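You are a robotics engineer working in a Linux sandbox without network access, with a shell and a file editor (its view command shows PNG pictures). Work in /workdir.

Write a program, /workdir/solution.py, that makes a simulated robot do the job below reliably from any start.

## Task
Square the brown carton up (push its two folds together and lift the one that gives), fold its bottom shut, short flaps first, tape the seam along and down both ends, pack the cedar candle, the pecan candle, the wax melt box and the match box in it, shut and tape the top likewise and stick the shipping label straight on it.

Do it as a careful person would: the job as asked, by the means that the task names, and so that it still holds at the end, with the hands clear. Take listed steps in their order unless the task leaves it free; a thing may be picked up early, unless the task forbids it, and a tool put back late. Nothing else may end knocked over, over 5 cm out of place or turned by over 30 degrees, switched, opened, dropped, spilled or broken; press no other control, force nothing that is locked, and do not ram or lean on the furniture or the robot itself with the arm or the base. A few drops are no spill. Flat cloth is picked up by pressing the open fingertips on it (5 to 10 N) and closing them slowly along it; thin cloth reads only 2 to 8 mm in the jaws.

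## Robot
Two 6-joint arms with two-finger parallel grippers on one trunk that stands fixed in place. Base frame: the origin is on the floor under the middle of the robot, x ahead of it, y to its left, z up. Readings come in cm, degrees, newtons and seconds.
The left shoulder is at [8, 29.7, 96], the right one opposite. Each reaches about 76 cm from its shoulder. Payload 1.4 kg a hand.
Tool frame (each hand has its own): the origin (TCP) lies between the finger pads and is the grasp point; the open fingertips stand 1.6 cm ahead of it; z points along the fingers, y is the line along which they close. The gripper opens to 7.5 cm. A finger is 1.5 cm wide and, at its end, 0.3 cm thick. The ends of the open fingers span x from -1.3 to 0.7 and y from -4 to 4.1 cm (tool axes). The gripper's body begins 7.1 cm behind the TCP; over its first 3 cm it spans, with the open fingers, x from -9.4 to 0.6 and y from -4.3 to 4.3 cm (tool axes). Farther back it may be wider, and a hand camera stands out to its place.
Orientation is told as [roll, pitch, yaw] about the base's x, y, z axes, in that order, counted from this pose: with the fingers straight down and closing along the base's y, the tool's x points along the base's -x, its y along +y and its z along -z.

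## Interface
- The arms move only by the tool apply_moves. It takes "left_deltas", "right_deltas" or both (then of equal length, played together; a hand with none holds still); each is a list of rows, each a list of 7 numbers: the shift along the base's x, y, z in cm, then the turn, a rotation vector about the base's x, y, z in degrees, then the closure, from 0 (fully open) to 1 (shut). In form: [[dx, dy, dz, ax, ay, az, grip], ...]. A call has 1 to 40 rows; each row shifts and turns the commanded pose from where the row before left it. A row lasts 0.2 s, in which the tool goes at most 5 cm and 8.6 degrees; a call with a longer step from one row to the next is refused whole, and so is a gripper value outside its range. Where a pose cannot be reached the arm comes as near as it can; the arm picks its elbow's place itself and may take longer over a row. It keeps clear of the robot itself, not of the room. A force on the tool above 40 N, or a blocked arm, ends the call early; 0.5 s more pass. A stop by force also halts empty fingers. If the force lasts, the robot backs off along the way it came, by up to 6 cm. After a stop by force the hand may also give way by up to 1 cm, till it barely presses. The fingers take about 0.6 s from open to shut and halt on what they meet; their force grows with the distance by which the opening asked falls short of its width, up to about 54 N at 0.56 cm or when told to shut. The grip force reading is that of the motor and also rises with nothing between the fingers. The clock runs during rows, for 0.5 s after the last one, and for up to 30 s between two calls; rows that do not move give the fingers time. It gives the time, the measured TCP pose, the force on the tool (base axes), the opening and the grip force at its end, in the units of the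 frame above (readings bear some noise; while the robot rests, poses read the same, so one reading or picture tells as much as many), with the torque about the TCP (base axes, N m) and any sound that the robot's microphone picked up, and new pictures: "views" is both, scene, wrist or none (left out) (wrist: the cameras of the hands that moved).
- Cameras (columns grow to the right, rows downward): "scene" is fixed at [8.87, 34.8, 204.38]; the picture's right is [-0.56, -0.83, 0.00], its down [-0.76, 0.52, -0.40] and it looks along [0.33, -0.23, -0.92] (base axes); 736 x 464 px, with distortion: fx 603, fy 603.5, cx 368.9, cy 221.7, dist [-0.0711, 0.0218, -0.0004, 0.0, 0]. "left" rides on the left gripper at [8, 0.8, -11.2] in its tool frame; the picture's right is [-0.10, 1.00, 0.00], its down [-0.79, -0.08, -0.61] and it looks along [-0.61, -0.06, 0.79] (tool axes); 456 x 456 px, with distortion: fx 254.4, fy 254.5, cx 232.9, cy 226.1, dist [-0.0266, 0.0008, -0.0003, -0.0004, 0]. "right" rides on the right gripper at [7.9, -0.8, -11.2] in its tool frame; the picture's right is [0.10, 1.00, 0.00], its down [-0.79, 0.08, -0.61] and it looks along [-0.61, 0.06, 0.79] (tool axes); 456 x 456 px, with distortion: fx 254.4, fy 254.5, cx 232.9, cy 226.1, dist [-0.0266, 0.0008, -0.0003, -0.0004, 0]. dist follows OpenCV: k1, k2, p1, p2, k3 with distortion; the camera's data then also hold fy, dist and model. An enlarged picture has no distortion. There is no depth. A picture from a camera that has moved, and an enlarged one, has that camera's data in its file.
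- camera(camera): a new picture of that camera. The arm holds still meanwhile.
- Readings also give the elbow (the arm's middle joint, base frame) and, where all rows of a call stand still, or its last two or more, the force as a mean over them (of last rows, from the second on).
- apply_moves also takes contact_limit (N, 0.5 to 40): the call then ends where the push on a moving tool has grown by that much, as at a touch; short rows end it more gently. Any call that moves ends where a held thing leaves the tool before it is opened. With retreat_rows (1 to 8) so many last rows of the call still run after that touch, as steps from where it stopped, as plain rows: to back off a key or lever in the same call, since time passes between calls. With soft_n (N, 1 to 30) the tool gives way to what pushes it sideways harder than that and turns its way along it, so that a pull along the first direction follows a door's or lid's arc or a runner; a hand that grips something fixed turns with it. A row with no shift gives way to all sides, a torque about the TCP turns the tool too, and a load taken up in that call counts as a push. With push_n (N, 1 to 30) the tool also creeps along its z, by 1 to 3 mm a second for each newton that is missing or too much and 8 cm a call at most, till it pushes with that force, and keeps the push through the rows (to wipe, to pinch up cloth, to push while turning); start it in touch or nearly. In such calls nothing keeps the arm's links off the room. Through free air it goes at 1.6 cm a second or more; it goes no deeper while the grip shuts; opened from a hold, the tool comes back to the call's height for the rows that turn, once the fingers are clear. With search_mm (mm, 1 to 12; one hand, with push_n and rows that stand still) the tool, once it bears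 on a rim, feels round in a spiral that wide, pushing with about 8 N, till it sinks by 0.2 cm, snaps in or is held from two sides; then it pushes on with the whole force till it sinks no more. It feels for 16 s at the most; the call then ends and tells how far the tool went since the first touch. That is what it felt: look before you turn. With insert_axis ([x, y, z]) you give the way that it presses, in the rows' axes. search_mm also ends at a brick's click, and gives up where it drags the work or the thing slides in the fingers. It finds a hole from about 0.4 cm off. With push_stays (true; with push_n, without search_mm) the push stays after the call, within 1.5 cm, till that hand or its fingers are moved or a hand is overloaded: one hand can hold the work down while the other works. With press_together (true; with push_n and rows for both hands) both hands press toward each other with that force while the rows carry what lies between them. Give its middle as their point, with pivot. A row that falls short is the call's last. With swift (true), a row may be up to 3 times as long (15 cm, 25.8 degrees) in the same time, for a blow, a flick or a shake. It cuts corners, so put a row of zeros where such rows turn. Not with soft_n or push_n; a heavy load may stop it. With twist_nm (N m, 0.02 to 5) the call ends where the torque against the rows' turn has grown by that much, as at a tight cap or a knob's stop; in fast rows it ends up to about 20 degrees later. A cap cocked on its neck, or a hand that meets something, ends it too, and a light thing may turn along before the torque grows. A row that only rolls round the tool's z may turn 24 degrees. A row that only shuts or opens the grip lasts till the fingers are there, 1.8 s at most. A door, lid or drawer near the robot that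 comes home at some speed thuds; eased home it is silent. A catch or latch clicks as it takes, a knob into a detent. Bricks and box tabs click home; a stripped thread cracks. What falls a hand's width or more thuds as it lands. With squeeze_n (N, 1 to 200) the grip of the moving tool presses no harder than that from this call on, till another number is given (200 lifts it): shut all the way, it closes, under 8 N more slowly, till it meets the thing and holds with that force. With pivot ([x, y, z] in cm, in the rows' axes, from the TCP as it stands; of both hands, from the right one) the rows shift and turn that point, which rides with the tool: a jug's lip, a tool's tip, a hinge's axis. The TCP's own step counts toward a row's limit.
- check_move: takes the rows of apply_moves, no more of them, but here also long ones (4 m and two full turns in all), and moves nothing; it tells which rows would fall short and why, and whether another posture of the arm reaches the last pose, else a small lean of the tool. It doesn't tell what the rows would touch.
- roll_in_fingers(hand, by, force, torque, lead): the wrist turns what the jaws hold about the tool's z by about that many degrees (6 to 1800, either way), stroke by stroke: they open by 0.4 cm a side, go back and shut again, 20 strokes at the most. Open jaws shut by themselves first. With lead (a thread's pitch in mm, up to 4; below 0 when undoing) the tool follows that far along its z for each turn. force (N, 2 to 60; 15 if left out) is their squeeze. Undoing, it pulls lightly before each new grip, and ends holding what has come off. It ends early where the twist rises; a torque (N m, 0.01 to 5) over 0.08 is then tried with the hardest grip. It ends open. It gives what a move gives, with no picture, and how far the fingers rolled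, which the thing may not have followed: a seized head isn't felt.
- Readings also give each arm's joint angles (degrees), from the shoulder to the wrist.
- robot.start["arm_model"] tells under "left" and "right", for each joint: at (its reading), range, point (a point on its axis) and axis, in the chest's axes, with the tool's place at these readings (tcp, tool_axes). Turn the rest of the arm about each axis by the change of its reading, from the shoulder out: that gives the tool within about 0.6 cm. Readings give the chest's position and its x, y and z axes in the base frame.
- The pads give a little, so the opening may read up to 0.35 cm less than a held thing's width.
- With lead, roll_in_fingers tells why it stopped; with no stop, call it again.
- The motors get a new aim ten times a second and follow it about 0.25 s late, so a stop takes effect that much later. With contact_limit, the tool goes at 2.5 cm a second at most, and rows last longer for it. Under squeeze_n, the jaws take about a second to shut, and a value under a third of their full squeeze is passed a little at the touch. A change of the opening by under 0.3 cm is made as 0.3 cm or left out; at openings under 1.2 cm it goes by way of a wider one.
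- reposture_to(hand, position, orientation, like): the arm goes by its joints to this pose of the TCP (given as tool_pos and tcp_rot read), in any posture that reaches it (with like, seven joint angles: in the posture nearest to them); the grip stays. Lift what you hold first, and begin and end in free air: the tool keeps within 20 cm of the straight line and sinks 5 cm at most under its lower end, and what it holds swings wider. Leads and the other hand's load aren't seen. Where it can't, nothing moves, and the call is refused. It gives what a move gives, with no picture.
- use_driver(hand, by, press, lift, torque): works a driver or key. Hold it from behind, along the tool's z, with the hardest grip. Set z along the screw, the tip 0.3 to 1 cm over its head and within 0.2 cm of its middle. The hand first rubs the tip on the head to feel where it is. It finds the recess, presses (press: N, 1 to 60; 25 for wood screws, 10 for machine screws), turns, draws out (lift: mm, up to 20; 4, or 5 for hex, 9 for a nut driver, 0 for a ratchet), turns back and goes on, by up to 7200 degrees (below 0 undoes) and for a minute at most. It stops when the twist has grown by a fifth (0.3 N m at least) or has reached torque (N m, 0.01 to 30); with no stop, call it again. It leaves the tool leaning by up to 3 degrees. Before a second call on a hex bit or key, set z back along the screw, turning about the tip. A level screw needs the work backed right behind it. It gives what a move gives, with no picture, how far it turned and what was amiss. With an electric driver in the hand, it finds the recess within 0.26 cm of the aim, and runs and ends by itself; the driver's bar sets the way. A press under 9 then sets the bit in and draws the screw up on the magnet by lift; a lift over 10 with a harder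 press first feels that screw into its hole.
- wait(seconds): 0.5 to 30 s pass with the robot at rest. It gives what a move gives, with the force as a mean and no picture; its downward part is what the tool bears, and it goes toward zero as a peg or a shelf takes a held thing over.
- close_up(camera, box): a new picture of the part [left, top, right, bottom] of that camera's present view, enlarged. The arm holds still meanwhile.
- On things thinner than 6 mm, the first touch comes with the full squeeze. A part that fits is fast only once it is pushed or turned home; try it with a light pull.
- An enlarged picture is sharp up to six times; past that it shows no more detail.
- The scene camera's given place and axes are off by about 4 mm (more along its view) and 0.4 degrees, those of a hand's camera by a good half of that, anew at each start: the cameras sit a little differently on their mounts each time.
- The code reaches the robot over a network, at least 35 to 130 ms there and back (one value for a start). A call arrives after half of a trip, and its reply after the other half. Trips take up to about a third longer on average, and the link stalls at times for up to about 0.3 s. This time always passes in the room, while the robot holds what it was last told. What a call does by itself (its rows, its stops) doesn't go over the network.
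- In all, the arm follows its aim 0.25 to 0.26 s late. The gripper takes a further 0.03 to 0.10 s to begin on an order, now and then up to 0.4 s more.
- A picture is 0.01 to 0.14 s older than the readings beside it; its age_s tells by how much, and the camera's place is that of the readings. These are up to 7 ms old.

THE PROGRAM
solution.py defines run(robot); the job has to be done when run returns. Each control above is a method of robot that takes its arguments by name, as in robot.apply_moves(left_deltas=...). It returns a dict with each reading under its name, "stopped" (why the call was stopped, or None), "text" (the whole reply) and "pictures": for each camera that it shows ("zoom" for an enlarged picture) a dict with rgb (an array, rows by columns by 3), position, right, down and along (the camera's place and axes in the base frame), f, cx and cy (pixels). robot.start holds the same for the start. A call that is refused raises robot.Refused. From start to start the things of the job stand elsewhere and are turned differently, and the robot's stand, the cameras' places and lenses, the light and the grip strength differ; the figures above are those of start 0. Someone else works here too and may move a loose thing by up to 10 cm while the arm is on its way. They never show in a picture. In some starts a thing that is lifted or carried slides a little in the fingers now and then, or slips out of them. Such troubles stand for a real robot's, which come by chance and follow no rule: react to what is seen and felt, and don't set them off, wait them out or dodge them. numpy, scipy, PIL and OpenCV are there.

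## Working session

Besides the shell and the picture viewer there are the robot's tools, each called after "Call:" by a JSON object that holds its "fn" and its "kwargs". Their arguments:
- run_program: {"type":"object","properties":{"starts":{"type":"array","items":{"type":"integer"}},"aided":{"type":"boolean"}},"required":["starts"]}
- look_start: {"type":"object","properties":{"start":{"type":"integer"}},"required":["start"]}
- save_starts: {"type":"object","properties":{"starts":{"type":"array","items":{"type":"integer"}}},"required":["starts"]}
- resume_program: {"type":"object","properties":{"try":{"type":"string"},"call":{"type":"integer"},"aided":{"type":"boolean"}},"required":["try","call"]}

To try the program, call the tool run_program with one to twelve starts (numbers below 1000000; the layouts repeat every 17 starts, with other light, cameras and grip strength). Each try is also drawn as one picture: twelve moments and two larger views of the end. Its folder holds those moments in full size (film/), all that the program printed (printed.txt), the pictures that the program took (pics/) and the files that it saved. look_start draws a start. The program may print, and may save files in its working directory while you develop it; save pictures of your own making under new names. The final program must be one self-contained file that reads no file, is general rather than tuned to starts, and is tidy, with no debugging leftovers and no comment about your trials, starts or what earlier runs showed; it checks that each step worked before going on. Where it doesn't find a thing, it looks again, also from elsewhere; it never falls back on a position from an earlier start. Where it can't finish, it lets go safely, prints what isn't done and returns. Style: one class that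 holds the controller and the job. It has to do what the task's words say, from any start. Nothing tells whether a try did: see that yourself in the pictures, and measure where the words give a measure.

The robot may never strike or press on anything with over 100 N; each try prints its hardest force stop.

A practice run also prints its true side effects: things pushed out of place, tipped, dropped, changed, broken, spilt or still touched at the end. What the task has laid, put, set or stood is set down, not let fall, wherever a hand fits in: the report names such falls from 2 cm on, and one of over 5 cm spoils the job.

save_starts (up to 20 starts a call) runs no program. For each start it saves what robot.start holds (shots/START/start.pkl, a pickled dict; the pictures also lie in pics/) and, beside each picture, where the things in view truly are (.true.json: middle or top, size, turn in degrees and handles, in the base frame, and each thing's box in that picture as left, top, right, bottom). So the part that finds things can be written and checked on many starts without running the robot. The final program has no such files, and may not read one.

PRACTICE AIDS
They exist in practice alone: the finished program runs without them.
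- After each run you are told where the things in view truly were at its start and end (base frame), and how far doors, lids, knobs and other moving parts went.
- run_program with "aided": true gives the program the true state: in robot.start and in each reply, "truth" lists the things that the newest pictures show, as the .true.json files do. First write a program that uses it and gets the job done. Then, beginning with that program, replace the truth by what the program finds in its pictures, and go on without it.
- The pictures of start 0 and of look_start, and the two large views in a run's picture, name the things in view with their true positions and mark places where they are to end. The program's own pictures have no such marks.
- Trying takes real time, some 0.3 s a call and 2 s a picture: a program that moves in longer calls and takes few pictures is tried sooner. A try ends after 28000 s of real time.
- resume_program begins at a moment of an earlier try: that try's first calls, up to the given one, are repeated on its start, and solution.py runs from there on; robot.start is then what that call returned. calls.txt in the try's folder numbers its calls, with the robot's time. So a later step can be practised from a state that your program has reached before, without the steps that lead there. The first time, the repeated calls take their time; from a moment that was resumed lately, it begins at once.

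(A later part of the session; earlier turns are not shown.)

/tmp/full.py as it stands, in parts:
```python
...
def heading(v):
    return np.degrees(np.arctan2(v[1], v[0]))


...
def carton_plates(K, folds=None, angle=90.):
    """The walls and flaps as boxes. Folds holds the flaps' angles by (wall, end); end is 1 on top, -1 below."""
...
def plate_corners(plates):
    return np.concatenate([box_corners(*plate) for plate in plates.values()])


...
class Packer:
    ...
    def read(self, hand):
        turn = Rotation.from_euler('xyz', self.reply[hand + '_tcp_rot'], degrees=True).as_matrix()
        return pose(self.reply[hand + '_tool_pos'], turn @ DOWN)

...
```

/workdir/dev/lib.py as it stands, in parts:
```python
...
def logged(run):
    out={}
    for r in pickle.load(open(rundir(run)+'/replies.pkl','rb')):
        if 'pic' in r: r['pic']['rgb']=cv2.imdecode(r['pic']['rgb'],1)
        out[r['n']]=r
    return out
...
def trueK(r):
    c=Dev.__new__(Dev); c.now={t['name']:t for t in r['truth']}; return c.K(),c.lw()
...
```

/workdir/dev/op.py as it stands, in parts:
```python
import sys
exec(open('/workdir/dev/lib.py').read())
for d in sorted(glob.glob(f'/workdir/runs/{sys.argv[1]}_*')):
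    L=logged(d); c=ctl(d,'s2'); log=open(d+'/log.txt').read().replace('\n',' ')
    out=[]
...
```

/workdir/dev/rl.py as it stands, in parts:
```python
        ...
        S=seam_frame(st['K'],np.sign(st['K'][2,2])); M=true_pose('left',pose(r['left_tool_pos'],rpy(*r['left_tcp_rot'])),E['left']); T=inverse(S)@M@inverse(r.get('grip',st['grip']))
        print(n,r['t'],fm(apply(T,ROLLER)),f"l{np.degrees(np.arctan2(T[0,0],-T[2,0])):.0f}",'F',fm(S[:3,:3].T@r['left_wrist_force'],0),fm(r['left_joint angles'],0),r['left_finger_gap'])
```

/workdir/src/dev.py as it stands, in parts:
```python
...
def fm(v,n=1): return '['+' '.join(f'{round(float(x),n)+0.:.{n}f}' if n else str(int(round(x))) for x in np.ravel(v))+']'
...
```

Call:
{"fn": "run_program", "kwargs": {"starts": [120,121,127,129,130,131,133,135,140], "aided": true}}

```text
start 120: the program ran to its end; ended at 200 s after 106 calls; force stops 0; side effects: none; picture: runs/084_start120/film.png
truly, at the start (base frame, cm): brown carton middle [36.5, 2.2, 76.2], turned -90.0 degrees; cedar candle middle [47.5, 29.5, 78.3], turned -90.0 degrees; brown carton inside top [32.0, 2.2, 83.6], turned -90.0 degrees; pecan candle middle [39.7, 20.5, 78.3], turned -90.0 degrees; wax melt box middle [47.7, 20.5, 77.8], turned -90.0 degrees; match box middle [39.5, 29.6, 77.5], turned -90.0 degrees; shipping label middle [40.9, -34.5, 83.5], turned -90.0 degrees; label feeder middle [43.5, -34.5, 79.7], turned -90.0 degrees; teal t-shirt middle [34.1, 63.9, 79.1], its own corners (two of the hem, then the upper outer ends) [[30.9, 62.8, 76.9], [33.5, 62.1, 76.1], [39.9, 55.3, 76.1], [31.4, 73.9, 76.2]], the middle of its top edge [38.5, 65.6, 76.2], 21% lying open; red tape gun middle [40.0, 43.5, 78.9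], turned 0.0 degrees; brown carton right bottom flap middle [28.1, -15.6, 76.4], turned to -0.0 degrees (shut 90.0, open 0.0); brown carton right wall middle [36.5, -15.6, 76.4], turned to 2.0 degrees (shut 90.0, open 0.0); brown carton back bottom flap middle [27.7, -12.3, 77.1], turned to 0.0 degrees (shut 90.0, open 0.0); brown carton back wall middle [36.5, -12.3, 77.1], turned to 178.0 degrees (shut 90.0, open 0.0); brown carton right top flap middle [44.9, -15.6, 76.4], turned to -0.0 degrees (shut 90.0, open 0.0); brown carton back top flap middle [45.3, -12.3, 77.1], turned to 0.0 degrees (shut 90.0, open 0.0)
truly, at the end (base frame, cm): brown carton middle [35.7, 2.2, 88.4], turned -143.0 degrees; cedar candle middle [47.5, 29.5, 78.3], turned -90.0 degrees; brown carton inside top [40.2, -3.7, 92.9], turned -143.0 degrees; pecan candle middle [39.7, 20.5, 78.3], turned -90.0 degrees; wax melt box middle [47.7, 20.5, 77.8], turned -90.0 degrees; match box middle [39.5, 29.6, 77.5], turned -90.0 degrees; shipping label middle [40.9, -34.5, 83.5], turned -90.0 degrees; brown carton left bottom flap middle [48.7, 2.7, 96.8], turned to -0.1 degrees (shut 90.0, open 0.0); brown carton back bottom flap middle [44.6, -9.7, 97.2], turned to 0.3 degrees (shut 90.0, open 0.0); brown carton right bottom flap middle [31.6, -10.2, 96.8], turned to -0.0 degrees (shut 90.0, open 0.0); brown carton front bottom flap middle [35.8, 2.2, 97.2], turned to 1.0 degrees (shut 90.0, open 0.0); brown carton left wall middle [48.7, 2.7, 88.4], turned to 89.4 degrees (shut 90.0, open 0.0); brown carton back wall middle [44.6, -9.7, 88.4], turned to 90.6 degrees (shut 90.0, open 0.0); brown carton right wall middle [31.7, -10.2, 88.4], turned to 89.4 degrees (shut 90.0, open 0.0);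 brown carton left top flap middle [48.7, 2.7, 80.0], turned to -0.0 degrees (shut 90.0, open 0.0); brown carton back top flap middle [44.5, -9.6, 79.6], turned to 1.5 degrees (shut 90.0, open 0.0)
truly, parts that move: brown carton right bottom flap turns from 90 (shut) to 0 (open) degrees: -0 at the start, -0 to -0 on the way, -0 at the end; brown carton right wall turns from 90 (shut) to 0 (open) degrees: 2 at the start, 2 to 135 on the way, 89.4 at the end; brown carton back bottom flap turns from 90 (shut) to 0 (open) degrees: 0 at the start, -0.2 to 0.4 on the way, 0.3 at the end; brown carton back wall turns from 90 (shut) to 0 (open) degrees: 178 at the start, 45 to 178 on the way, 90.6 at the end; brown carton right top flap turns from 90 (shut) to 0 (open) degrees: -0 at the start, -0 to -0 on the way, 0 at the end; brown carton back top flap turns from 90 (shut) to 0 (open) degrees: 0 at the start, 0 to 1.5 on the way, 1.5 at the end; brown carton left bottom flap turns from 90 (shut) to 0 (open) degrees: 0 at the start, -0.1 to 1.2 on the way, -0.1 at the end; brown carton front bottom flap turns from 90 (shut) to 0 (open) degrees: 0 at the start, 0 to 1.2 on the way, 1 at the end
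s1=31/51 s2=40/66 s3=66/123 real 217

start 121: the program ran to its end; ended at 463 s after 251 calls; force stops 0; side effects: none; picture: runs/084_start121/film.png
truly, at the start (base frame, cm): brown carton middle [52.1, 3.2, 76.2], turned -102.0 degrees; cedar candle middle [63.1, 30.2, 78.3], turned -89.0 degrees; brown carton inside top [47.7, 4.1, 83.6], turned -102.0 degrees; pecan candle middle [55.4, 21.1, 78.3], turned -89.0 degrees; wax melt box middle [63.4, 21.2, 77.8], turned -89.0 degrees; match box middle [55.1, 30.2, 77.5], turned -89.0 degrees; shipping label middle [54.4, -29.1, 83.5], turned -95.0 degrees; brown carton back bottom flap middle [40.6, -9.3, 77.1], turned to 0.0 degrees (shut 90.0, open 0.0); brown carton front bottom flap middle [43.5, 4.9, 76.2], turned to 0.0 degrees (shut 90.0, open 0.0); brown carton left bottom flap middle [44.5, 8.0, 76.8], turned to 0.0 degrees (shut 90.0, open 0.0); brown carton back wall middle [49.2, -11.0, 77.1], turned to 178.0 degrees (shut 90.0, open 0.0); brown carton left wall middle [52.7, 6.3, 76.8], turned to 2.0 degrees (shut 90.0, open 0.0); teal t-shirt middle [49.1, 63.9, 79.1], its own corners (two of the hem, then the upper outer ends) [[45.9, 62.8, 76.9], [48.5, 62.1, 76.1], [54.9, 55.3, 76.1], [46.4, 73.9, 76.2]], the middle of its top edge [53.5, 65.6, 76.2], 21% lying open; brown carton back top flap middle [57.7, -12.8, 77.1], turned to 0.0 degrees (shut 90.0, open 0.0); red tape gun middle [53.8, 44.3, 78.9], turned 1.0 degrees; brown carton front top flap middle [60.7, 1.4, 76.2], turned to 0.0 degrees (shut 90.0, open 0.0)
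truly, at the end (base frame, cm): brown carton middle [43.8, 3.9, 88.4], turned -132.0 degrees; cedar candle middle [63.1, 30.2, 78.3], turned -89.0 degrees; brown carton inside top [49.3, -1.0, 92.9], turned -132.0 degrees; pecan candle middle [55.4, 21.1, 78.3], turned -89.0 degrees; wax melt box middle [63.4, 21.2, 77.8], turned -89.0 degrees; match box middle [55.1, 30.2, 77.5], turned -89.0 degrees; shipping label middle [54.4, -29.1, 83.5], turned -95.0 degrees; brown carton left bottom flap middle [56.3, 6.7, 96.8], turned to -0.8 degrees (shut 90.0, open 0.0); brown carton right bottom flap middle [42.0, -9.1, 96.8], turned to 1.3 degrees (shut 90.0, open 0.0); brown carton back bottom flap middle [54.5, -6.3, 97.2], turned to 1.0 degrees (shut 90.0, open 0.0); brown carton front bottom flap middle [43.8, 3.9, 97.2], turned to 1.1 degrees (shut 90.0, open 0.0); brown carton right wall middle [42.0, -9.2, 88.4], turned to 88.1 degrees (shut 90.0, open 0.0); brown carton left wall middle [56.3, 6.7, 88.4], turned to 88.1 degrees (shut 90.0, open 0.0); brown carton back wall middle [54.5, -6.4, 88.4], turned to 91.9 degrees (shut 90.0, open 0.0); brown carton right top flap middle [42.0, -9.1, 80.0], turned to 1.1 degrees (shut 90.0, open 0.0); brown carton left top flap middle [56.3, 6.7, 80.0], turned to 0.2 degrees (shut 90.0, open 0.0)
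truly, parts that move: brown carton back bottom flap turns from 90 (shut) to 0 (open) degrees: 0 at the start, 0 to 1.3 on the way, 1 at the end; brown carton front bottom flap turns from 90 (shut) to 0 (open) degrees: 0 at the start, 0 to 4.9 on the way, 1.1 at the end; brown carton left bottom flap turns from 90 (shut) to 0 (open) degrees: 0 at the start, -1.2 to 0 on the way, -0.8 at the end; brown carton back wall turns from 90 (shut) to 0 (open) degrees: 178 at the start, 45 to 178 on the way, 91.9 at the end; brown carton left wall turns from 90 (shut) to 0 (open) degrees: 2 at the start, 2 to 135 on the way, 88.1 at the end; brown carton back top flap turns from 90 (shut) to 0 (open) degrees: 0 at the start, 0 to 1.3 on the way, 1.3 at the end; brown carton front top flap turns from 90 (shut) to 0 (open) degrees: 0 at the start, 0 to 1.3 on the way, 0.9 at the end; brown carton left top flap turns from 90 (shut) to 0 (open) degrees: 0 at the start, 0 to 0.2 on the way, 0.2 at the end
s1=31/53 s2=40/68 s3=83/158 real 504

start 127: the program ran to its end; ended at 1544 s after 869 calls; force stops 1, the hardest at 40 N; side effects: none; picture: runs/084_start127/film.png
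truly, at the start (base frame, cm): brown carton middle [39.0, -0.2, 76.2], turned -97.0 degrees; cedar candle middle [31.1, 27.8, 78.3], turned -11.0 degrees; brown carton inside top [34.6, 0.3, 83.6], turned -97.0 degrees; pecan candle middle [38.5, 18.4, 78.3], turned -11.0 degrees; wax melt box middle [40.0, 26.3, 77.8], turned -11.0 degrees; match box middle [29.5, 19.9, 77.5], turned -11.0 degrees; shipping label middle [34.3, -35.1, 83.5], turned -109.0 degrees; label feeder middle [36.7, -36.0, 79.7], turned -109.0 degrees; order tray middle [34.8, 23.0, 76.6], turned -11.0 degrees; brown carton left bottom flap middle [31.1, 4.1, 76.8], turned to 0.0 degrees (shut 90.0, open 0.0); brown carton front bottom flap middle [30.3, 0.9, 76.2], turned to 0.0 degrees (shut 90.0, open 0.0); brown carton left wall middle [39.4, 3.0, 76.8], turned to 2.0 degrees (shut 90.0, open 0.0); brown carton left top flap middle [47.7, 2.0, 76.8], turned to 0.0 degrees (shut 90.0, open 0.0); brown carton front top flap middle [47.7, -1.3, 76.2], turned to 0.0 degrees (shut 90.0, open 0.0); brown carton right bottom flap middle [28.5, -16.8, 76.4], turned to -0.0 degrees (shut 90.0, open 0.0); brown carton right wall middle [36.8, -17.8, 76.4], turned to 2.0 degrees (shut 90.0, open 0.0)
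truly, at the end (base frame, cm): brown carton middle [28.5, -10.4, 88.7], turned -88.0 degrees; cedar candle middle [31.1, 27.8, 78.3], turned -11.0 degrees; pecan candle middle [38.6, 18.1, 78.3], turned -14.0 degrees; wax melt box middle [40.0, 26.3, 77.8], turned -11.0 degrees; match box middle [29.5, 19.9, 77.5], turned -11.0 degrees; shipping label middle [34.3, -35.2, 83.5], turned -109.0 degrees; brown carton right wall middle [29.0, -25.0, 82.5], turned to 57.1 degrees (shut 90.0, open 0.0); brown carton right top flap middle [20.7, -25.2, 82.5], turned to 1.3 degrees (shut 90.0, open 0.0); label feeder middle [36.7, -36.0, 79.7], turned -109.0 degrees; brown carton right bottom flap middle [37.4, -24.6, 82.5], turned to 1.0 degrees (shut 90.0, open 0.0); red tape gun middle [40.5, 42.6, 78.9], turned 1.0 degrees; order tray middle [34.8, 23.0, 76.6], turned -11.0 degrees; brown carton front top flap middle [19.7, -10.7, 88.8], turned to -1.3 degrees (shut 90.0, open 0.0); teal t-shirt middle [34.1, 63.9, 79.1], its own corners (two of the hem, then the upper outer ends) [[30.9, 62.8, 76.9], [33.5, 62.1, 76.1], [39.9, 55.3, 76.1], [31.4, 73.9, 76.2]], the middle of its top edge [38.5, 65.6, 76.2], 21% lying open; brown carton back wall middle [28.8, -18.2, 76.2], turned to 122.9 degrees (shut 90.0, open 0.0); brown carton front bottom flap middle [37.2, -10.1, 88.6], turned to 1.5 degrees (shut 90.0, open 0.0)
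truly, parts that move: brown carton left bottom flap turns from 90 (shut) to 0 (open) degrees: 0 at the start, -0.6 to 0 on the way, -0.5 at the end; brown carton front bottom flap turns from 90 (shut) to 0 (open) degrees: 0 at the start, 0 to 4.1 on the way, 1.5 at the end; brown carton left wall turns from 90 (shut) to 0 (open) degrees: 2 at the start, 2 to 135 on the way, 57.1 at the end; brown carton left top flap turns from 90 (shut) to 0 (open) degrees: 0 at the start, 0 to 2.1 on the way, 1.3 at the end; brown carton front top flap turns from 90 (shut) to 0 (open) degrees: 0 at the start, -3.6 to 0.2 on the way, -1.3 at the end; brown carton right bottom flap turns from 90 (shut) to 0 (open) degrees: -0 at the start, -0 to 1.3 on the way, 1 at the end; brown carton right wall turns from 90 (shut) to 0 (open) degrees: 2 at the start, 2 to 135 on the way, 57.1 at the end; brown carton back bottom flap turns from 90 (shut) to 0 (open) degrees: 0 at the start, 0 to 3.6 on the way, 0.9 at the end
s1=31/55 s2=40/67 #65:force on the tool passed its l s3=73/136 [#303 Run the carton does not come to stand in its place] [#561 Run the carton does not come to stand in its place] [#805 Run the carton does not come to stand in its place] [#869 Run the carton is lost from sight] real 1669

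start 129: the program ran to its end; ended at 272 s after 198 calls; force stops 0; side effects: none; picture: runs/084_start129/film.png
truly, at the start (base frame, cm): brown carton middle [48.9, 3.5, 76.2], turned -86.0 degrees; cedar candle middle [59.3, 21.6, 78.3], turned 171.0 degrees; brown carton inside top [44.4, 3.2, 83.6], turned -86.0 degrees; pecan candle middle [51.6, 30.6, 78.3], turned 171.0 degrees; wax melt box middle [50.4, 22.7, 77.8], turned 171.0 degrees; match box middle [60.7, 29.4, 77.5], turned 171.0 degrees; shipping label middle [50.9, -29.9, 83.5], turned -87.0 degrees; brown carton back bottom flap middle [41.1, -11.5, 77.1], turned to 0.0 degrees (shut 90.0, open 0.0); brown carton front bottom flap middle [40.1, 2.9, 76.2], turned to 0.0 degrees (shut 90.0, open 0.0); brown carton right bottom flap middle [41.8, -14.7, 76.4], turned to -0.0 degrees (shut 90.0, open 0.0); brown carton left bottom flap middle [40.3, 6.2, 76.8], turned to 0.0 degrees (shut 90.0, open 0.0); brown carton back wall middle [49.9, -10.9, 77.1], turned to 178.0 degrees (shut 90.0, open 0.0); brown carton left wall middle [48.6, 6.8, 76.8], turned to 2.0 degrees (shut 90.0, open 0.0); order tray middle [55.5, 26.2, 76.6], turned 171.0 degrees; brown carton back top flap middle [58.6, -10.3, 77.1], turned to 0.0 degrees (shut 90.0, open 0.0); brown carton front top flap middle [57.6, 4.2, 76.2], turned to 0.0 degrees (shut 90.0, open 0.0)
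truly, at the end (base frame, cm): brown carton middle [40.8, 28.8, 77.9], turned -97.0 degrees; cedar candle middle [60.0, 25.1, 78.3], turned 174.0 degrees; pecan candle middle [51.6, 30.6, 78.3], turned 171.0 degrees; wax melt box middle [50.0, 24.8, 77.8], turned -178.0 degrees; match box middle [60.7, 29.7, 77.5], turned 171.0 degrees; shipping label middle [50.9, -29.9, 83.5], turned -87.0 degrees; brown carton back bottom flap middle [28.0, 27.5, 89.4], turned to -1.0 degrees (shut 90.0, open 0.0); brown carton back wall middle [36.3, 26.3, 91.8], turned to 100.2 degrees (shut 90.0, open 0.0); brown carton left bottom flap middle [31.9, 39.3, 82.9], turned to -1.2 degrees (shut 90.0, open 0.0); brown carton left wall middle [39.9, 38.1, 85.3], turned to 79.8 degrees (shut 90.0, open 0.0); brown carton back top flap middle [44.6, 25.2, 94.3], turned to 0.2 degrees (shut 90.0, open 0.0); brown carton left top flap middle [47.8, 37.0, 87.6], turned to 0.1 degrees (shut 90.0, open 0.0); brown carton right bottom flap middle [29.3, 18.0, 82.1], turned to -0.9 degrees (shut 90.0, open 0.0); brown carton front bottom flap middle [32.4, 29.9, 75.5], turned to 1.4 degrees (shut 90.0, open 0.0); brown carton right wall middle [37.2, 16.9, 84.5], turned to 79.8 degrees (shut 90.0, open 0.0); brown carton right top flap middle [45.2, 15.9, 86.8], turned to 0.0 degrees (shut 90.0, open 0.0)
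truly, parts that move: brown carton back bottom flap turns from 90 (shut) to 0 (open) degrees: 0 at the start, -3 to 0.2 on the way, -1 at the end; brown carton front bottom flap turns from 90 (shut) to 0 (open) degrees: 0 at the start, 0 to 1.9 on the way, 1.4 at the end; brown carton right bottom flap turns from 90 (shut) to 0 (open) degrees: -0 at the start, -3.2 to 0.9 on the way, -0.9 at the end; brown carton left bottom flap turns from 90 (shut) to 0 (open) degrees: 0 at the start, -1.2 to 2.5 on the way, -1.2 at the end; brown carton back wall turns from 90 (shut) to 0 (open) degrees: 178 at the start, 45 to 178 on the way, 100.2 at the end; brown carton left wall turns from 90 (shut) to 0 (open) degrees: 2 at the start, 2 to 135 on the way, 79.8 at the end; brown carton back top flap turns from 90 (shut) to 0 (open) degrees: 0 at the start, 0 to 0.2 on the way, 0.2 at the end; brown carton front top flap turns from 90 (shut) to 0 (open) degrees: 0 at the start, 0 to 0.3 on the way, 0.3 at the end
s1=31/54 s2=40/68 s3=80/146 [#120 Run the right hand cannot reach its next place] [#146 Run the right hand cannot reach its next place] [#172 Run the right hand cannot reach its next place] [#198 Run the right hand cannot reach its next place] real 397

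start 130: the program ran to its end; ended at 229 s after 121 calls; force stops 0; side effects: none; picture: runs/084_start130/film.png
truly, at the start (base frame, cm): brown carton middle [39.1, 0.1, 76.2], turned -81.0 degrees; cedar candle middle [52.7, 29.9, 78.3], turned -86.0 degrees; brown carton inside top [34.7, -0.6, 83.6], turned -81.0 degrees; pecan candle middle [45.5, 20.4, 78.3], turned -86.0 degrees; wax melt box middle [53.5, 20.9, 77.8], turned -86.0 degrees; match box middle [44.7, 29.5, 77.5], turned -86.0 degrees; shipping label middle [41.3, -33.6, 83.5], turned -62.0 degrees; brown carton back bottom flap middle [32.6, -15.5, 77.1], turned to 0.0 degrees (shut 90.0, open 0.0); brown carton front bottom flap middle [30.4, -1.2, 76.2], turned to 0.0 degrees (shut 90.0, open 0.0); brown carton back wall middle [41.3, -14.2, 77.1], turned to 178.0 degrees (shut 90.0, open 0.0); brown carton left bottom flap middle [30.3, 2.1, 76.8], turned to 0.0 degrees (shut 90.0, open 0.0); brown carton left wall middle [38.6, 3.3, 76.8], turned to 2.0 degrees (shut 90.0, open 0.0); order tray middle [49.0, 25.1, 76.6], turned -86.0 degrees; brown carton back top flap middle [49.9, -12.9, 77.1], turned to 0.0 degrees (shut 90.0, open 0.0); brown carton front top flap middle [47.7, 1.4, 76.2], turned to 0.0 degrees (shut 90.0, open 0.0); brown carton left top flap middle [46.9, 4.6, 76.8], turned to 0.0 degrees (shut 90.0, open 0.0)
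truly, at the end (base frame, cm): brown carton middle [35.6, 2.2, 88.4], turned -144.0 degrees; cedar candle middle [52.7, 29.9, 78.3], turned -86.0 degrees; brown carton inside top [40.0, -3.8, 92.9], turned -144.0 degrees; pecan candle middle [45.5, 20.4, 78.3], turned -86.0 degrees; wax melt box middle [53.5, 20.9, 77.8], turned -86.0 degrees; match box middle [44.7, 29.5, 77.5], turned -86.0 degrees; shipping label middle [41.3, -33.6, 83.5], turned -62.0 degrees; brown carton left bottom flap middle [48.6, 2.5, 96.8], turned to -0.2 degrees (shut 90.0, open 0.0); brown carton back bottom flap middle [44.4, -9.7, 97.2], turned to 0.8 degrees (shut 90.0, open 0.0); brown carton right bottom flap middle [31.4, -10.1, 96.8], turned to -0.0 degrees (shut 90.0, open 0.0); brown carton front bottom flap middle [35.6, 2.2, 97.2], turned to 0.2 degrees (shut 90.0, open 0.0); brown carton left wall middle [48.6, 2.5, 88.4], turned to 89.8 degrees (shut 90.0, open 0.0); brown carton back wall middle [44.4, -9.8, 88.4], turned to 90.2 degrees (shut 90.0, open 0.0); brown carton right wall middle [31.4, -10.2, 88.4], turned to 89.8 degrees (shut 90.0, open 0.0); brown carton left top flap middle [48.6, 2.5, 80.0], turned to -0.0 degrees (shut 90.0, open 0.0); brown carton back top flap middle [44.4, -9.7, 79.6], turned to 1.5 degrees (shut 90.0, open 0.0)
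truly, parts that move: brown carton back bottom flap turns from 90 (shut) to 0 (open) degrees: 0 at the start, -1.2 to 0.8 on the way, 0.8 at the end; brown carton front bottom flap turns from 90 (shut) to 0 (open) degrees: 0 at the start, 0 to 0.2 on the way, 0.2 at the end; brown carton back wall turns from 90 (shut) to 0 (open) degrees: 178 at the start, 45 to 178 on the way, 90.2 at the end; brown carton left bottom flap turns from 90 (shut) to 0 (open) degrees: 0 at the start, -0.2 to 1 on the way, -0.2 at the end; brown carton left wall turns from 90 (shut) to 0 (open) degrees: 2 at the start, 2 to 135 on the way, 89.8 at the end; brown carton back top flap turns from 90 (shut) to 0 (open) degrees: 0 at the start, 0 to 1.5 on the way, 1.5 at the end; brown carton front top flap turns from 90 (shut) to 0 (open) degrees: 0 at the start, 0 to 0 on the way, 0 at the end; brown carton left top flap turns from 90 (shut) to 0 (open) degrees: 0 at the start, 0 to 0 on the way, -0 at the end
s1=31/54 s2=40/69 s3=79/148 real 252

start 131: the program ran to its end; ended at 242 s after 125 calls; force stops 0; side effects: none; picture: runs/084_start131/film.png
truly, at the start (base frame, cm): brown carton middle [43.2, 10.8, 76.2], turned -79.0 degrees; cedar candle middle [50.2, 31.3, 78.3], turned 163.0 degrees; brown carton inside top [38.8, 10.0, 83.6], turned -79.0 degrees; pecan candle middle [43.7, 41.4, 78.3], turned 163.0 degrees; wax melt box middle [41.5, 33.7, 77.8], turned 163.0 degrees; match box middle [52.5, 39.0, 77.5], turned 163.0 degrees; shipping label middle [47.6, -23.4, 83.5], turned -68.0 degrees; brown carton left bottom flap middle [34.4, 12.5, 76.8], turned to 0.0 degrees (shut 90.0, open 0.0); order tray middle [47.0, 36.5, 76.6],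 turned 163.0 degrees; label feeder middle [50.0, -22.5, 79.7], turned -68.0 degrees; brown carton left wall middle [42.6, 14.0, 76.8], turned to 2.0 degrees (shut 90.0, open 0.0); brown carton front bottom flap middle [34.6, 9.2, 76.2], turned to 0.0 degrees (shut 90.0, open 0.0); brown carton left top flap middle [50.8, 15.6, 76.8], turned to 0.0 degrees (shut 90.0, open 0.0); brown carton right bottom flap middle [38.3, -8.2, 76.4], turned to -0.0 degrees (shut 90.0, open 0.0); brown carton front top flap middle [51.8, 12.5, 76.2], turned to 0.0 degrees (shut 90.0, open 0.0); brown carton back bottom flap middle [37.3, -5.0, 77.1], turned to 0.0 degrees (shut 90.0, open 0.0)
truly, at the end (base frame, cm): brown carton middle [38.2, 4.9, 88.4], turned -143.0 degrees; cedar candle middle [50.2, 31.3, 78.3], turned 163.0 degrees; brown carton inside top [42.7, -1.0, 92.9], turned -143.0 degrees; pecan candle middle [43.7, 41.4, 78.3], turned 163.0 degrees; wax melt box middle [41.5, 33.7, 77.8], turned 163.0 degrees; match box middle [52.5, 39.0, 77.5], turned 163.0 degrees; shipping label middle [47.6, -23.4, 83.5], turned -68.0 degrees; brown carton left bottom flap middle [51.2, 5.3, 96.8], turned to -0.5 degrees (shut 90.0, open 0.0); brown carton back bottom flap middle [47.0, -7.1, 97.2], turned to -0.2 degrees (shut 90.0, open 0.0); brown carton right bottom flap middle [34.1, -7.5, 96.8], turned to -0.0 degrees (shut 90.0, open 0.0); brown carton front bottom flap middle [38.3, 4.9, 97.2], turned to 0.9 degrees (shut 90.0, open 0.0); brown carton left wall middle [51.2, 5.3, 88.4], turned to 89.4 degrees (shut 90.0, open 0.0); brown carton back wall middle [47.0, -7.1, 88.4], turned to 90.6 degrees (shut 90.0, open 0.0); brown carton right wall middle [34.1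, -7.5, 88.4], turned to 89.4 degrees (shut 90.0, open 0.0); brown carton left top flap middle [51.2, 5.3, 80.0], turned to -0.0 degrees (shut 90.0, open 0.0); brown carton back top flap middle [47.0, -7.0, 79.6], turned to 1.5 degrees (shut 90.0, open 0.0)
truly, parts that move: brown carton left bottom flap turns from 90 (shut) to 0 (open) degrees: 0 at the start, -0.5 to 1.2 on the way, -0.5 at the end; brown carton left wall turns from 90 (shut) to 0 (open) degrees: 2 at the start, 2 to 135 on the way, 89.4 at the end; brown carton front bottom flap turns from 90 (shut) to 0 (open) degrees: 0 at the start, 0 to 1.1 on the way, 0.9 at the end; brown carton left top flap turns from 90 (shut) to 0 (open) degrees: 0 at the start, 0 to 0 on the way, -0 at the end; brown carton right bottom flap turns from 90 (shut) to 0 (open) degrees: -0 at the start, -0 to -0 on the way, -0 at the end; brown carton front top flap turns from 90 (shut) to 0 (open) degrees: 0 at the start, 0 to 1.5 on the way, 1.5 at the end; brown carton back bottom flap turns from 90 (shut) to 0 (open) degrees: 0 at the start, -0.6 to 0 on the way, -0.2 at the end; brown carton back wall turns from 90 (shut) to 0 (open) degrees: 178 at the start, 45 to 178 on the way, 90.6 at the end
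s1=31/54 s2=40/70 s3=82/162 real 270

start 133: the program ran to its end; ended at 343 s after 189 calls; force stops 1, the hardest at 40 N; side effects: none; picture: runs/084_start133/film.png
truly, at the start (base frame, cm): brown carton middle [37.9, 0.7, 76.2], turned -86.0 degrees; cedar candle middle [30.2, 20.3, 78.3], turned 82.0 degrees; brown carton inside top [33.5, 0.4, 83.6], turned -86.0 degrees; pecan candle middle [39.2, 28.1, 78.3], turned 82.0 degrees; wax melt box middle [31.3, 29.2, 77.8], turned 82.0 degrees; match box middle [38.1, 19.1, 77.5], turned 82.0 degrees; shipping label middle [34.1, -33.3, 83.5], turned -94.0 degrees; label feeder middle [36.7, -33.5, 79.7], turned -94.0 degrees; order tray middle [34.8, 24.2, 76.6], turned 82.0 degrees; brown carton left wall middle [37.7, 3.9, 76.8], turned to 2.0 degrees (shut 90.0, open 0.0); brown carton left bottom flap middle [29.4, 3.4, 76.8], turned to 0.0 degrees (shut 90.0, open 0.0); brown carton left top flap middle [46.1, 4.5, 76.8], turned to 0.0 degrees (shut 90.0, open 0.0); brown carton front bottom flap middle [29.2, 0.1, 76.2], turned to 0.0 degrees (shut 90.0, open 0.0); red tape gun middle [38.8, 43.7, 78.9], turned 4.0 degrees; brown carton front top flap middle [46.7, 1.2, 76.2], turned to 0.0 degrees (shut 90.0, open 0.0); brown carton right bottom flap middle [30.7, -17.6, 76.4], turned to -0.0 degrees (shut 90.0, open 0.0)
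truly, at the end (base frame, cm): brown carton middle [45.2, -8.2, 88.4], turned -142.0 degrees; cedar candle middle [30.2, 20.3, 78.3], turned 82.0 degrees; brown carton inside top [40.7, -2.3, 83.9], turned -142.0 degrees; pecan candle middle [39.2, 28.1, 78.3], turned 82.0 degrees; wax melt box middle [31.3, 29.2, 77.8], turned 82.0 degrees; match box middle [38.1, 19.1, 77.5], turned 82.0 degrees; shipping label middle [34.1, -33.3, 83.5], turned -94.0 degrees; brown carton left top flap middle [48.8, 4.0, 96.8], turned to 1.1 degrees (shut 90.0, open 0.0); brown carton right top flap middle [32.0, -9.0, 96.8], turned to 0.3 degrees (shut 90.0, open 0.0); brown carton front top flap middle [45.3, -8.2, 97.2], turned to -0.8 degrees (shut 90.0, open 0.0); brown carton back top flap middle [35.5, 3.2, 97.2], turned to -1.4 degrees (shut 90.0, open 0.0); brown carton left wall middle [48.9, 4.1, 88.4], turned to 87.1 degrees (shut 90.0, open 0.0); brown carton right wall middle [31.9, -9.0, 88.4], turned to 87.1 degrees (shut 90.0, open 0.0); brown carton back wall middle [35.6, 3.2, 88.4], turned to 92.9 degrees (shut 90.0, open 0.0); brown carton left bottom flap middle [48.9, 4.1, 80.0], turned to -0.0 degrees (shut 90.0, open 0.0); brown carton back bottom flap middle [35.6, 3.2, 79.6], turned to -0.3 degrees (shut 90.0, open 0.0)
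truly, parts that move: brown carton left wall turns from 90 (shut) to 0 (open) degrees: 2 at the start, 2 to 135 on the way, 87.1 at the end; brown carton left bottom flap turns from 90 (shut) to 0 (open) degrees: 0 at the start, 0 to 0 on the way, -0 at the end; brown carton left top flap turns from 90 (shut) to 0 (open) degrees: 0 at the start, 0 to 4.6 on the way, 1.1 at the end; brown carton front bottom flap turns from 90 (shut) to 0 (open) degrees: 0 at the start, 0 to 1.3 on the way, 1.3 at the end; brown carton front top flap turns from 90 (shut) to 0 (open) degrees: 0 at the start, -0.8 to 1.8 on the way, -0.8 at the end; brown carton right bottom flap turns from 90 (shut) to 0 (open) degrees: -0 at the start, -0 to -0 on the way, 0 at the end; brown carton back bottom flap turns from 90 (shut) to 0 (open) degrees: 0 at the start, -0.5 to 1.2 on the way, -0.3 at the end; brown carton back wall turns from 90 (shut) to 0 (open) degrees: 178 at the start, 45 to 178 on the way, 92.9 at the end
s1=31/49 s2=40/63 #76:force on the tool passed its l s3=84/150 real 386

start 135: the program ran to its end; ended at 219 s after 112 calls; force stops 0; side effects: none; picture: runs/084_start135/film.png
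truly, at the start (base frame, cm): brown carton middle [46.5, 17.2, 76.2], turned -90.0 degrees; cedar candle middle [57.5, 44.5, 78.3], turned -90.0 degrees; brown carton inside top [42.0, 17.2, 83.6], turned -90.0 degrees; pecan candle middle [49.7, 35.5, 78.3], turned -90.0 degrees; wax melt box middle [57.7, 35.5, 77.8], turned -90.0 degrees; match box middle [49.5, 44.6, 77.5], turned -90.0 degrees; shipping label middle [50.9, -19.5, 83.5], turned -90.0 degrees; brown carton back bottom flap middle [37.7, 2.7, 77.1], turned to 0.0 degrees (shut 90.0, open 0.0); brown carton back wall middle [46.5, 2.7, 77.1], turned to 178.0 degrees (shut 90.0, open 0.0); brown carton front bottom flap middle [37.7, 17.2, 76.2], turned to 0.0 degrees (shut 90.0, open 0.0); order tray middle [53.5, 40.0, 76.6], turned -90.0 degrees; brown carton left bottom flap middle [38.1, 20.5, 76.8], turned to 0.0 degrees (shut 90.0, open 0.0); red tape gun middle [50.0, 58.5, 78.9], turned 0.0 degrees; brown carton left wall middle [46.5, 20.5, 76.8], turned to 2.0 degrees (shut 90.0, open 0.0); brown carton back top flap middle [55.3, 2.7, 77.1], turned to 0.0 degrees (shut 90.0, open 0.0); label feeder middle [53.5, -19.5, 79.7], turned -90.0 degrees
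truly, at the end (base frame, cm): brown carton middle [38.3, 4.8, 88.4], turned -142.0 degrees; cedar candle middle [57.5, 44.5, 78.3], turned -90.0 degrees; brown carton inside top [42.9, -1.0, 92.9], turned -142.0 degrees; pecan candle middle [49.7, 35.5, 78.3], turned -90.0 degrees; wax melt box middle [57.7, 35.5, 77.8], turned -90.0 degrees; match box middle [49.5, 44.6, 77.5], turned -90.0 degrees; brown carton back bottom flap middle [47.3, -7.1, 97.2], turned to -0.2 degrees (shut 90.0, open 0.0); brown carton left bottom flap middle [51.2, 5.4, 96.8], turned to 0.5 degrees (shut 90.0, open 0.0); brown carton right bottom flap middle [34.4, -7.6, 96.8], turned to 0.4 degrees (shut 90.0, open 0.0); brown carton front bottom flap middle [38.4, 4.8, 97.2], turned to 0.2 degrees (shut 90.0, open 0.0); brown carton back wall middle [47.3, -7.0, 88.4], turned to 91.1 degrees (shut 90.0, open 0.0); brown carton left wall middle [51.3, 5.4, 88.4], turned to 88.9 degrees (shut 90.0, open 0.0); brown carton right wall middle [34.4, -7.7, 88.4], turned to 88.9 degrees (shut 90.0, open 0.0); brown carton back top flap middle [47.3, -7.0, 79.6], turned to 0.2 degrees (shut 90.0, open 0.0); brown carton left top flap middle [51.3, 5.4, 80.0], turned to 0.0 degrees (shut 90.0, open 0.0); brown carton right top flap middle [34.4, -7.6, 80.0], turned to -0.0 degrees (shut 90.0, open 0.0)
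truly, parts that move: brown carton back bottom flap turns from 90 (shut) to 0 (open) degrees: 0 at the start, -0.2 to 2.2 on the way, -0.2 at the end; brown carton back wall turns from 90 (shut) to 0 (open) degrees: 178 at the start, 45 to 178 on the way, 91.1 at the end; brown carton front bottom flap turns from 90 (shut) to 0 (open) degrees: 0 at the start, 0 to 0.2 on the way, 0.2 at the end; brown carton left bottom flap turns from 90 (shut) to 0 (open) degrees: 0 at the start, -0.6 to 1.6 on the way, 0.5 at the end; brown carton left wall turns from 90 (shut) to 0 (open) degrees: 2 at the start, 2 to 135 on the way, 88.9 at the end; brown carton back top flap turns from 90 (shut) to 0 (open) degrees: 0 at the start, 0 to 1.2 on the way, 0.2 at the end; brown carton front top flap turns from 90 (shut) to 0 (open) degrees: 0 at the start, 0 to 0.7 on the way, 0.6 at the end; brown carton left top flap turns from 90 (shut) to 0 (open) degrees: 0 at the start, 0 to 0 on the way, 0 at the end
s1=31/57 s2=40/70 s3=68/131 real 237

start 140: the program ran to its end; ended at 302 s after 159 calls; force stops 0; side effects: none; picture: runs/084_start140/film.png
truly, at the start (base frame, cm): brown carton middle [49.1, 11.3, 76.2], turned -99.0 degrees; cedar candle middle [57.5, 39.5, 78.3], turned -90.0 degrees; brown carton inside top [44.7, 12.0, 83.6], turned -99.0 degrees; pecan candle middle [49.7, 30.5, 78.3], turned -90.0 degrees; wax melt box middle [57.7, 30.5, 77.8], turned -90.0 degrees; match box middle [49.5, 39.6, 77.5], turned -90.0 degrees; shipping label middle [48.6, -24.2, 83.5], turned -85.0 degrees; brown carton back bottom flap middle [38.1, -1.6, 77.1], turned to 0.0 degrees (shut 90.0, open 0.0); brown carton back wall middle [46.7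, -3.0, 77.1], turned to 178.0 degrees (shut 90.0, open 0.0); brown carton front bottom flap middle [40.4, 12.7, 76.2], turned to 0.0 degrees (shut 90.0, open 0.0); brown carton left bottom flap middle [41.3, 15.8, 76.8], turned to 0.0 degrees (shut 90.0, open 0.0); brown carton left wall middle [49.6, 14.5, 76.8], turned to 2.0 degrees (shut 90.0, open 0.0); brown carton back top flap middle [55.4, -4.4, 77.1], turned to 0.0 degrees (shut 90.0, open 0.0); label feeder middle [51.2, -24.0, 79.7], turned -85.0 degrees; red tape gun middle [47.0, 54.2, 78.9], turned 1.0 degrees; brown carton front top flap middle [57.7, 9.9, 76.2], turned to 0.0 degrees (shut 90.0, open 0.0)
truly, at the end (base frame, cm): brown carton middle [47.8, -7.0, 88.4], turned -144.0 degrees; cedar candle middle [57.5, 39.5, 78.3], turned -90.0 degrees; pecan candle middle [49.7, 30.5, 78.3], turned -90.0 degrees; wax melt box middle [57.7, 30.5, 77.8], turned -90.0 degrees; match box middle [49.5, 39.6, 77.5], turned -90.0 degrees; shipping label middle [48.6, -24.2, 83.5], turned -85.0 degrees; brown carton left top flap middle [52.0, 5.3, 96.8], turned to 0.4 degrees (shut 90.0, open 0.0); brown carton front top flap middle [47.8, -7.0, 97.2], turned to -1.0 degrees (shut 90.0, open 0.0); brown carton right top flap middle [34.7, -7.3, 96.8], turned to -0.4 degrees (shut 90.0, open 0.0); brown carton back top flap middle [39.0, 5.0, 97.2], turned to 0.7 degrees (shut 90.0, open 0.0); brown carton left wall middle [52.0, 5.3, 88.4], turned to 89.9 degrees (shut 90.0, open 0.0); brown carton right wall middle [34.7, -7.3, 88.4], turned to 89.9 degrees (shut 90.0, open 0.0); brown carton back wall middle [39.0, 5.0, 88.4], turned to 90.1 degrees (shut 90.0, open 0.0); brown carton left bottom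 flap middle [52.0, 5.3, 80.0], turned to 0.2 degrees (shut 90.0, open 0.0); brown carton front bottom flap middle [47.7, -6.9, 79.6], turned to 1.1 degrees (shut 90.0, open 0.0); brown carton right bottom flap middle [34.7, -7.3, 80.0], turned to -1.4 degrees (shut 90.0, open 0.0)
truly, parts that move: brown carton back bottom flap turns from 90 (shut) to 0 (open) degrees: 0 at the start, 0 to 1.4 on the way, 1.4 at the end; brown carton back wall turns from 90 (shut) to 0 (open) degrees: 178 at the start, 45 to 178 on the way, 90.1 at the end; brown carton front bottom flap turns from 90 (shut) to 0 (open) degrees: 0 at the start, 0 to 1.2 on the way, 1.1 at the end; brown carton left bottom flap turns from 90 (shut) to 0 (open) degrees: 0 at the start, -0.1 to 0.2 on the way, 0.2 at the end; brown carton left wall turns from 90 (shut) to 0 (open) degrees: 2 at the start, 2 to 135 on the way, 89.9 at the end; brown carton back top flap turns from 90 (shut) to 0 (open) degrees: 0 at the start, 0 to 1.1 on the way, 0.7 at the end; brown carton front top flap turns from 90 (shut) to 0 (open) degrees: 0 at the start, -1 to 0.2 on the way, -1 at the end; brown carton left top flap turns from 90 (shut) to 0 (open) degrees: 0 at the start, -0.3 to 2 on the way, 0.4 at the end
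s1=31/59 s2=40/74 s3=75/150 real 346
```

```bash
cd /workdir && cat > dev/flips.py <<'E'
import sys
exec(open('/workdir/dev/lib.py').read())
tb=lambda K: heading((K[2,2],K[2,1]))%360
for run in sys.argv[2:]:
  for d in sorted(glob.glob(f'/workdir/runs/{run}_*')):
    L=logged(d); log=open(d+'/log.txt').read().replace('\n',' ')
    for m in list(re.finditer(r'<hold: \[0.0 ([^\]]*)\]\S* (\S+)> <pinch: ([^>]*)> #(\d+)[^<]*(?:<skew[^>]*> *)+#(\d+)',log))[:int(sys.argv[1])]:
        a,b=int(m.group(4)),int(m.group(5)); out=[]
        for n in [a]+list(range(a+4,b)):
            K,w=trueK(L[n]); low=plate_corners(carton_plates(K,None,w))[:,2].min()-76
            out.append(f"{tb(K):.0f}"+(f"^{low:.1f}" if low>.15 else ''))
        A=trueK(L[a])[0]; F=np.linalg.norm((np.array(L[a+5]['left_wrist_force'])-L[a+5]['right_wrist_force'])[:2])/2 if 'left_wrist_force' in L[a+5] else 0
        print(d[-3:],a,m.group(1),m.group(3),f'F{F:.0f}',' '.join(out),f'w{trueK(L[a])[1]:.0f}>{w:.0f}',fm(A[:2,3],0),round(heading(A[:,0])),fm(K[:2,3],0),round(heading(K[:,0])))
E
python3 dev/flips.py 3 084; for s in 127 133; do grep -a -B2 "STOP" runs/084_start$s/log.txt | cut -c1-330 | head -3; done
```

```text
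120 70 3.0 0.0 [40 15 15 40 15 15]  F7 90 90 90 91^0.2 90 90 90 w88>86 [44 -13] 98 [38 -4] 76
120 85 -2.8 -3.0 [40 30 30 32 0 0]  F5 90 115 148 195 206 206 180 w86>77 [38 -4] 76 [35 0] 70
121 88 -2.8 -3.0 [40 15 15 40 45 45]  F3 90 90 90 90 90 90 90 w88>74 [45 -7] 97 [41 0] 81
121 111 -2.8 -3.0 [40 45 45 40 15 15]  F1 90 90 90 90 90 90 90 w74>75 [41 0] 81 [41 4] 73
121 134 -2.8 -3.0 [40 60 60 40 0 0]  F1 90 90 90 90 90 90 90 w75>76 [41 4] 73 [40 6] 67
127 77 3.0 0.0 [40 15 15 40 15 15]  F3 90 90 90 90 90 90 90 w90>90 [39 -15] 93 [38 -5] 84
127 92 -2.8 -3.0 [40 15 15 32 0 0]  F1 90 116 189 200 212 213 270 w90>85 [38 -5] 84 [42 -2] 89
127 116 -2.8 -3.0 [40 15 15 40 15 15]  F1 270 270 270 270 270 270 270 w85>81 [42 -2] 89 [39 -2] 89
129 84 -2.8 -3.0 [40 15 15 32 75 75]  F2 90 90 98 109 100 99 95 w88>77 [48 -10] 92 [52 3] 69
130 83 3.0 0.0 [40 15 15 40 15 15]  F6 90 91 91 94 90 90 90 w88>88 [43 -13] 93 [39 -4] 75
130 98 -2.8 -3.0 [40 30 30 32 0 0]  F5 90 115 144 195 205 205 180 w88>82 [39 -4] 75 [33 1] 64
131 87 3.0 0.0 [40 15 15 40 15 15]  F5 90 93^0.2 94 94 90 90 90 w91>86 [47 -3] 101 [45 2] 75
131 102 -2.8 -3.0 [40 30 30 32 15 15]  F4 90 117 157 198 209 209 180 w86>86 [45 2] 75 [35 6] 58
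133 88 3.0 0.0 [40 15 15 40 15 15]  F4 90 90 91 92 90 90 90 w90>90 [42 -15] 94 [39 -4] 80
133 102 -2.8 -3.0 [40 30 30 32 0 0]  F2 90 118 150 209 225 226 270 w90>86 [39 -4] 80 [40 -2] 73
133 125 -2.8 -3.0 [40 30 30 32 0 0]  F1 270 270 270 270 270 270 270 w86>77 [40 -2] 73 [39 -2] 79
135 74 -2.8 -3.0 [40 30 30 40 30 30]  F4 90 113 141 196 180 180 180 w88>69 [45 2] 86 [46 1] 98
140 82 -2.8 -3.0 [40 15 15 32 30 30]  F5 90 116 150 200 270 270 270 270 270 w88>73 [42 -5] 91 [44 -5] 101
140 115 -1.2 -3.0 [40 -15 -15 32 15 15]  F6 270 298 37 16^1.1 22 22 358 358 358 w90>89 [41 -1] 115 [35 -2] 94
<stances: [0 10 -27 10 -4] 0.2> #45 saw q0.90/3  err[-0.2 -0.2 -0.1]-0,-1 | K[38.1 -7.4 76.7]
<raised: [3] 0.0 0.0> <met: [14 85] 35.8> <open the carton: [37.5 -8.5 76.0]-4 1.7> <45: [15] 32.8 10.8> #62 saw q0.93/1  err[-0.1 -0.1 0.0]-0,1 | w79 K[38.3 -11.0 83.5] x91
  #65 STOP in row 19 (right hand): the force on the tool passed its limit at 40 N (the r 
<stances: [3 10 -27 0 -4] -0.1> #57 saw q0.92/3  err[-0.3 0.0 -0.1]-0,-0 | K[38.4 -6.6 76.7]
<raised: [8] 0.0 -0.2> <met: [34 89] 35.8> <open the carton: [41.0 -7.6 76.0]2 1.6> <45: [15] 33.1 10.3> #73 saw q0.87/1  err[-0.3 -0.1 0.0]-0,0 | w80 K[41.4 -10.7 83.5]
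  #76 STOP in row 19 (right hand): the force on the tool passed its limit at 40 N (the r 
```

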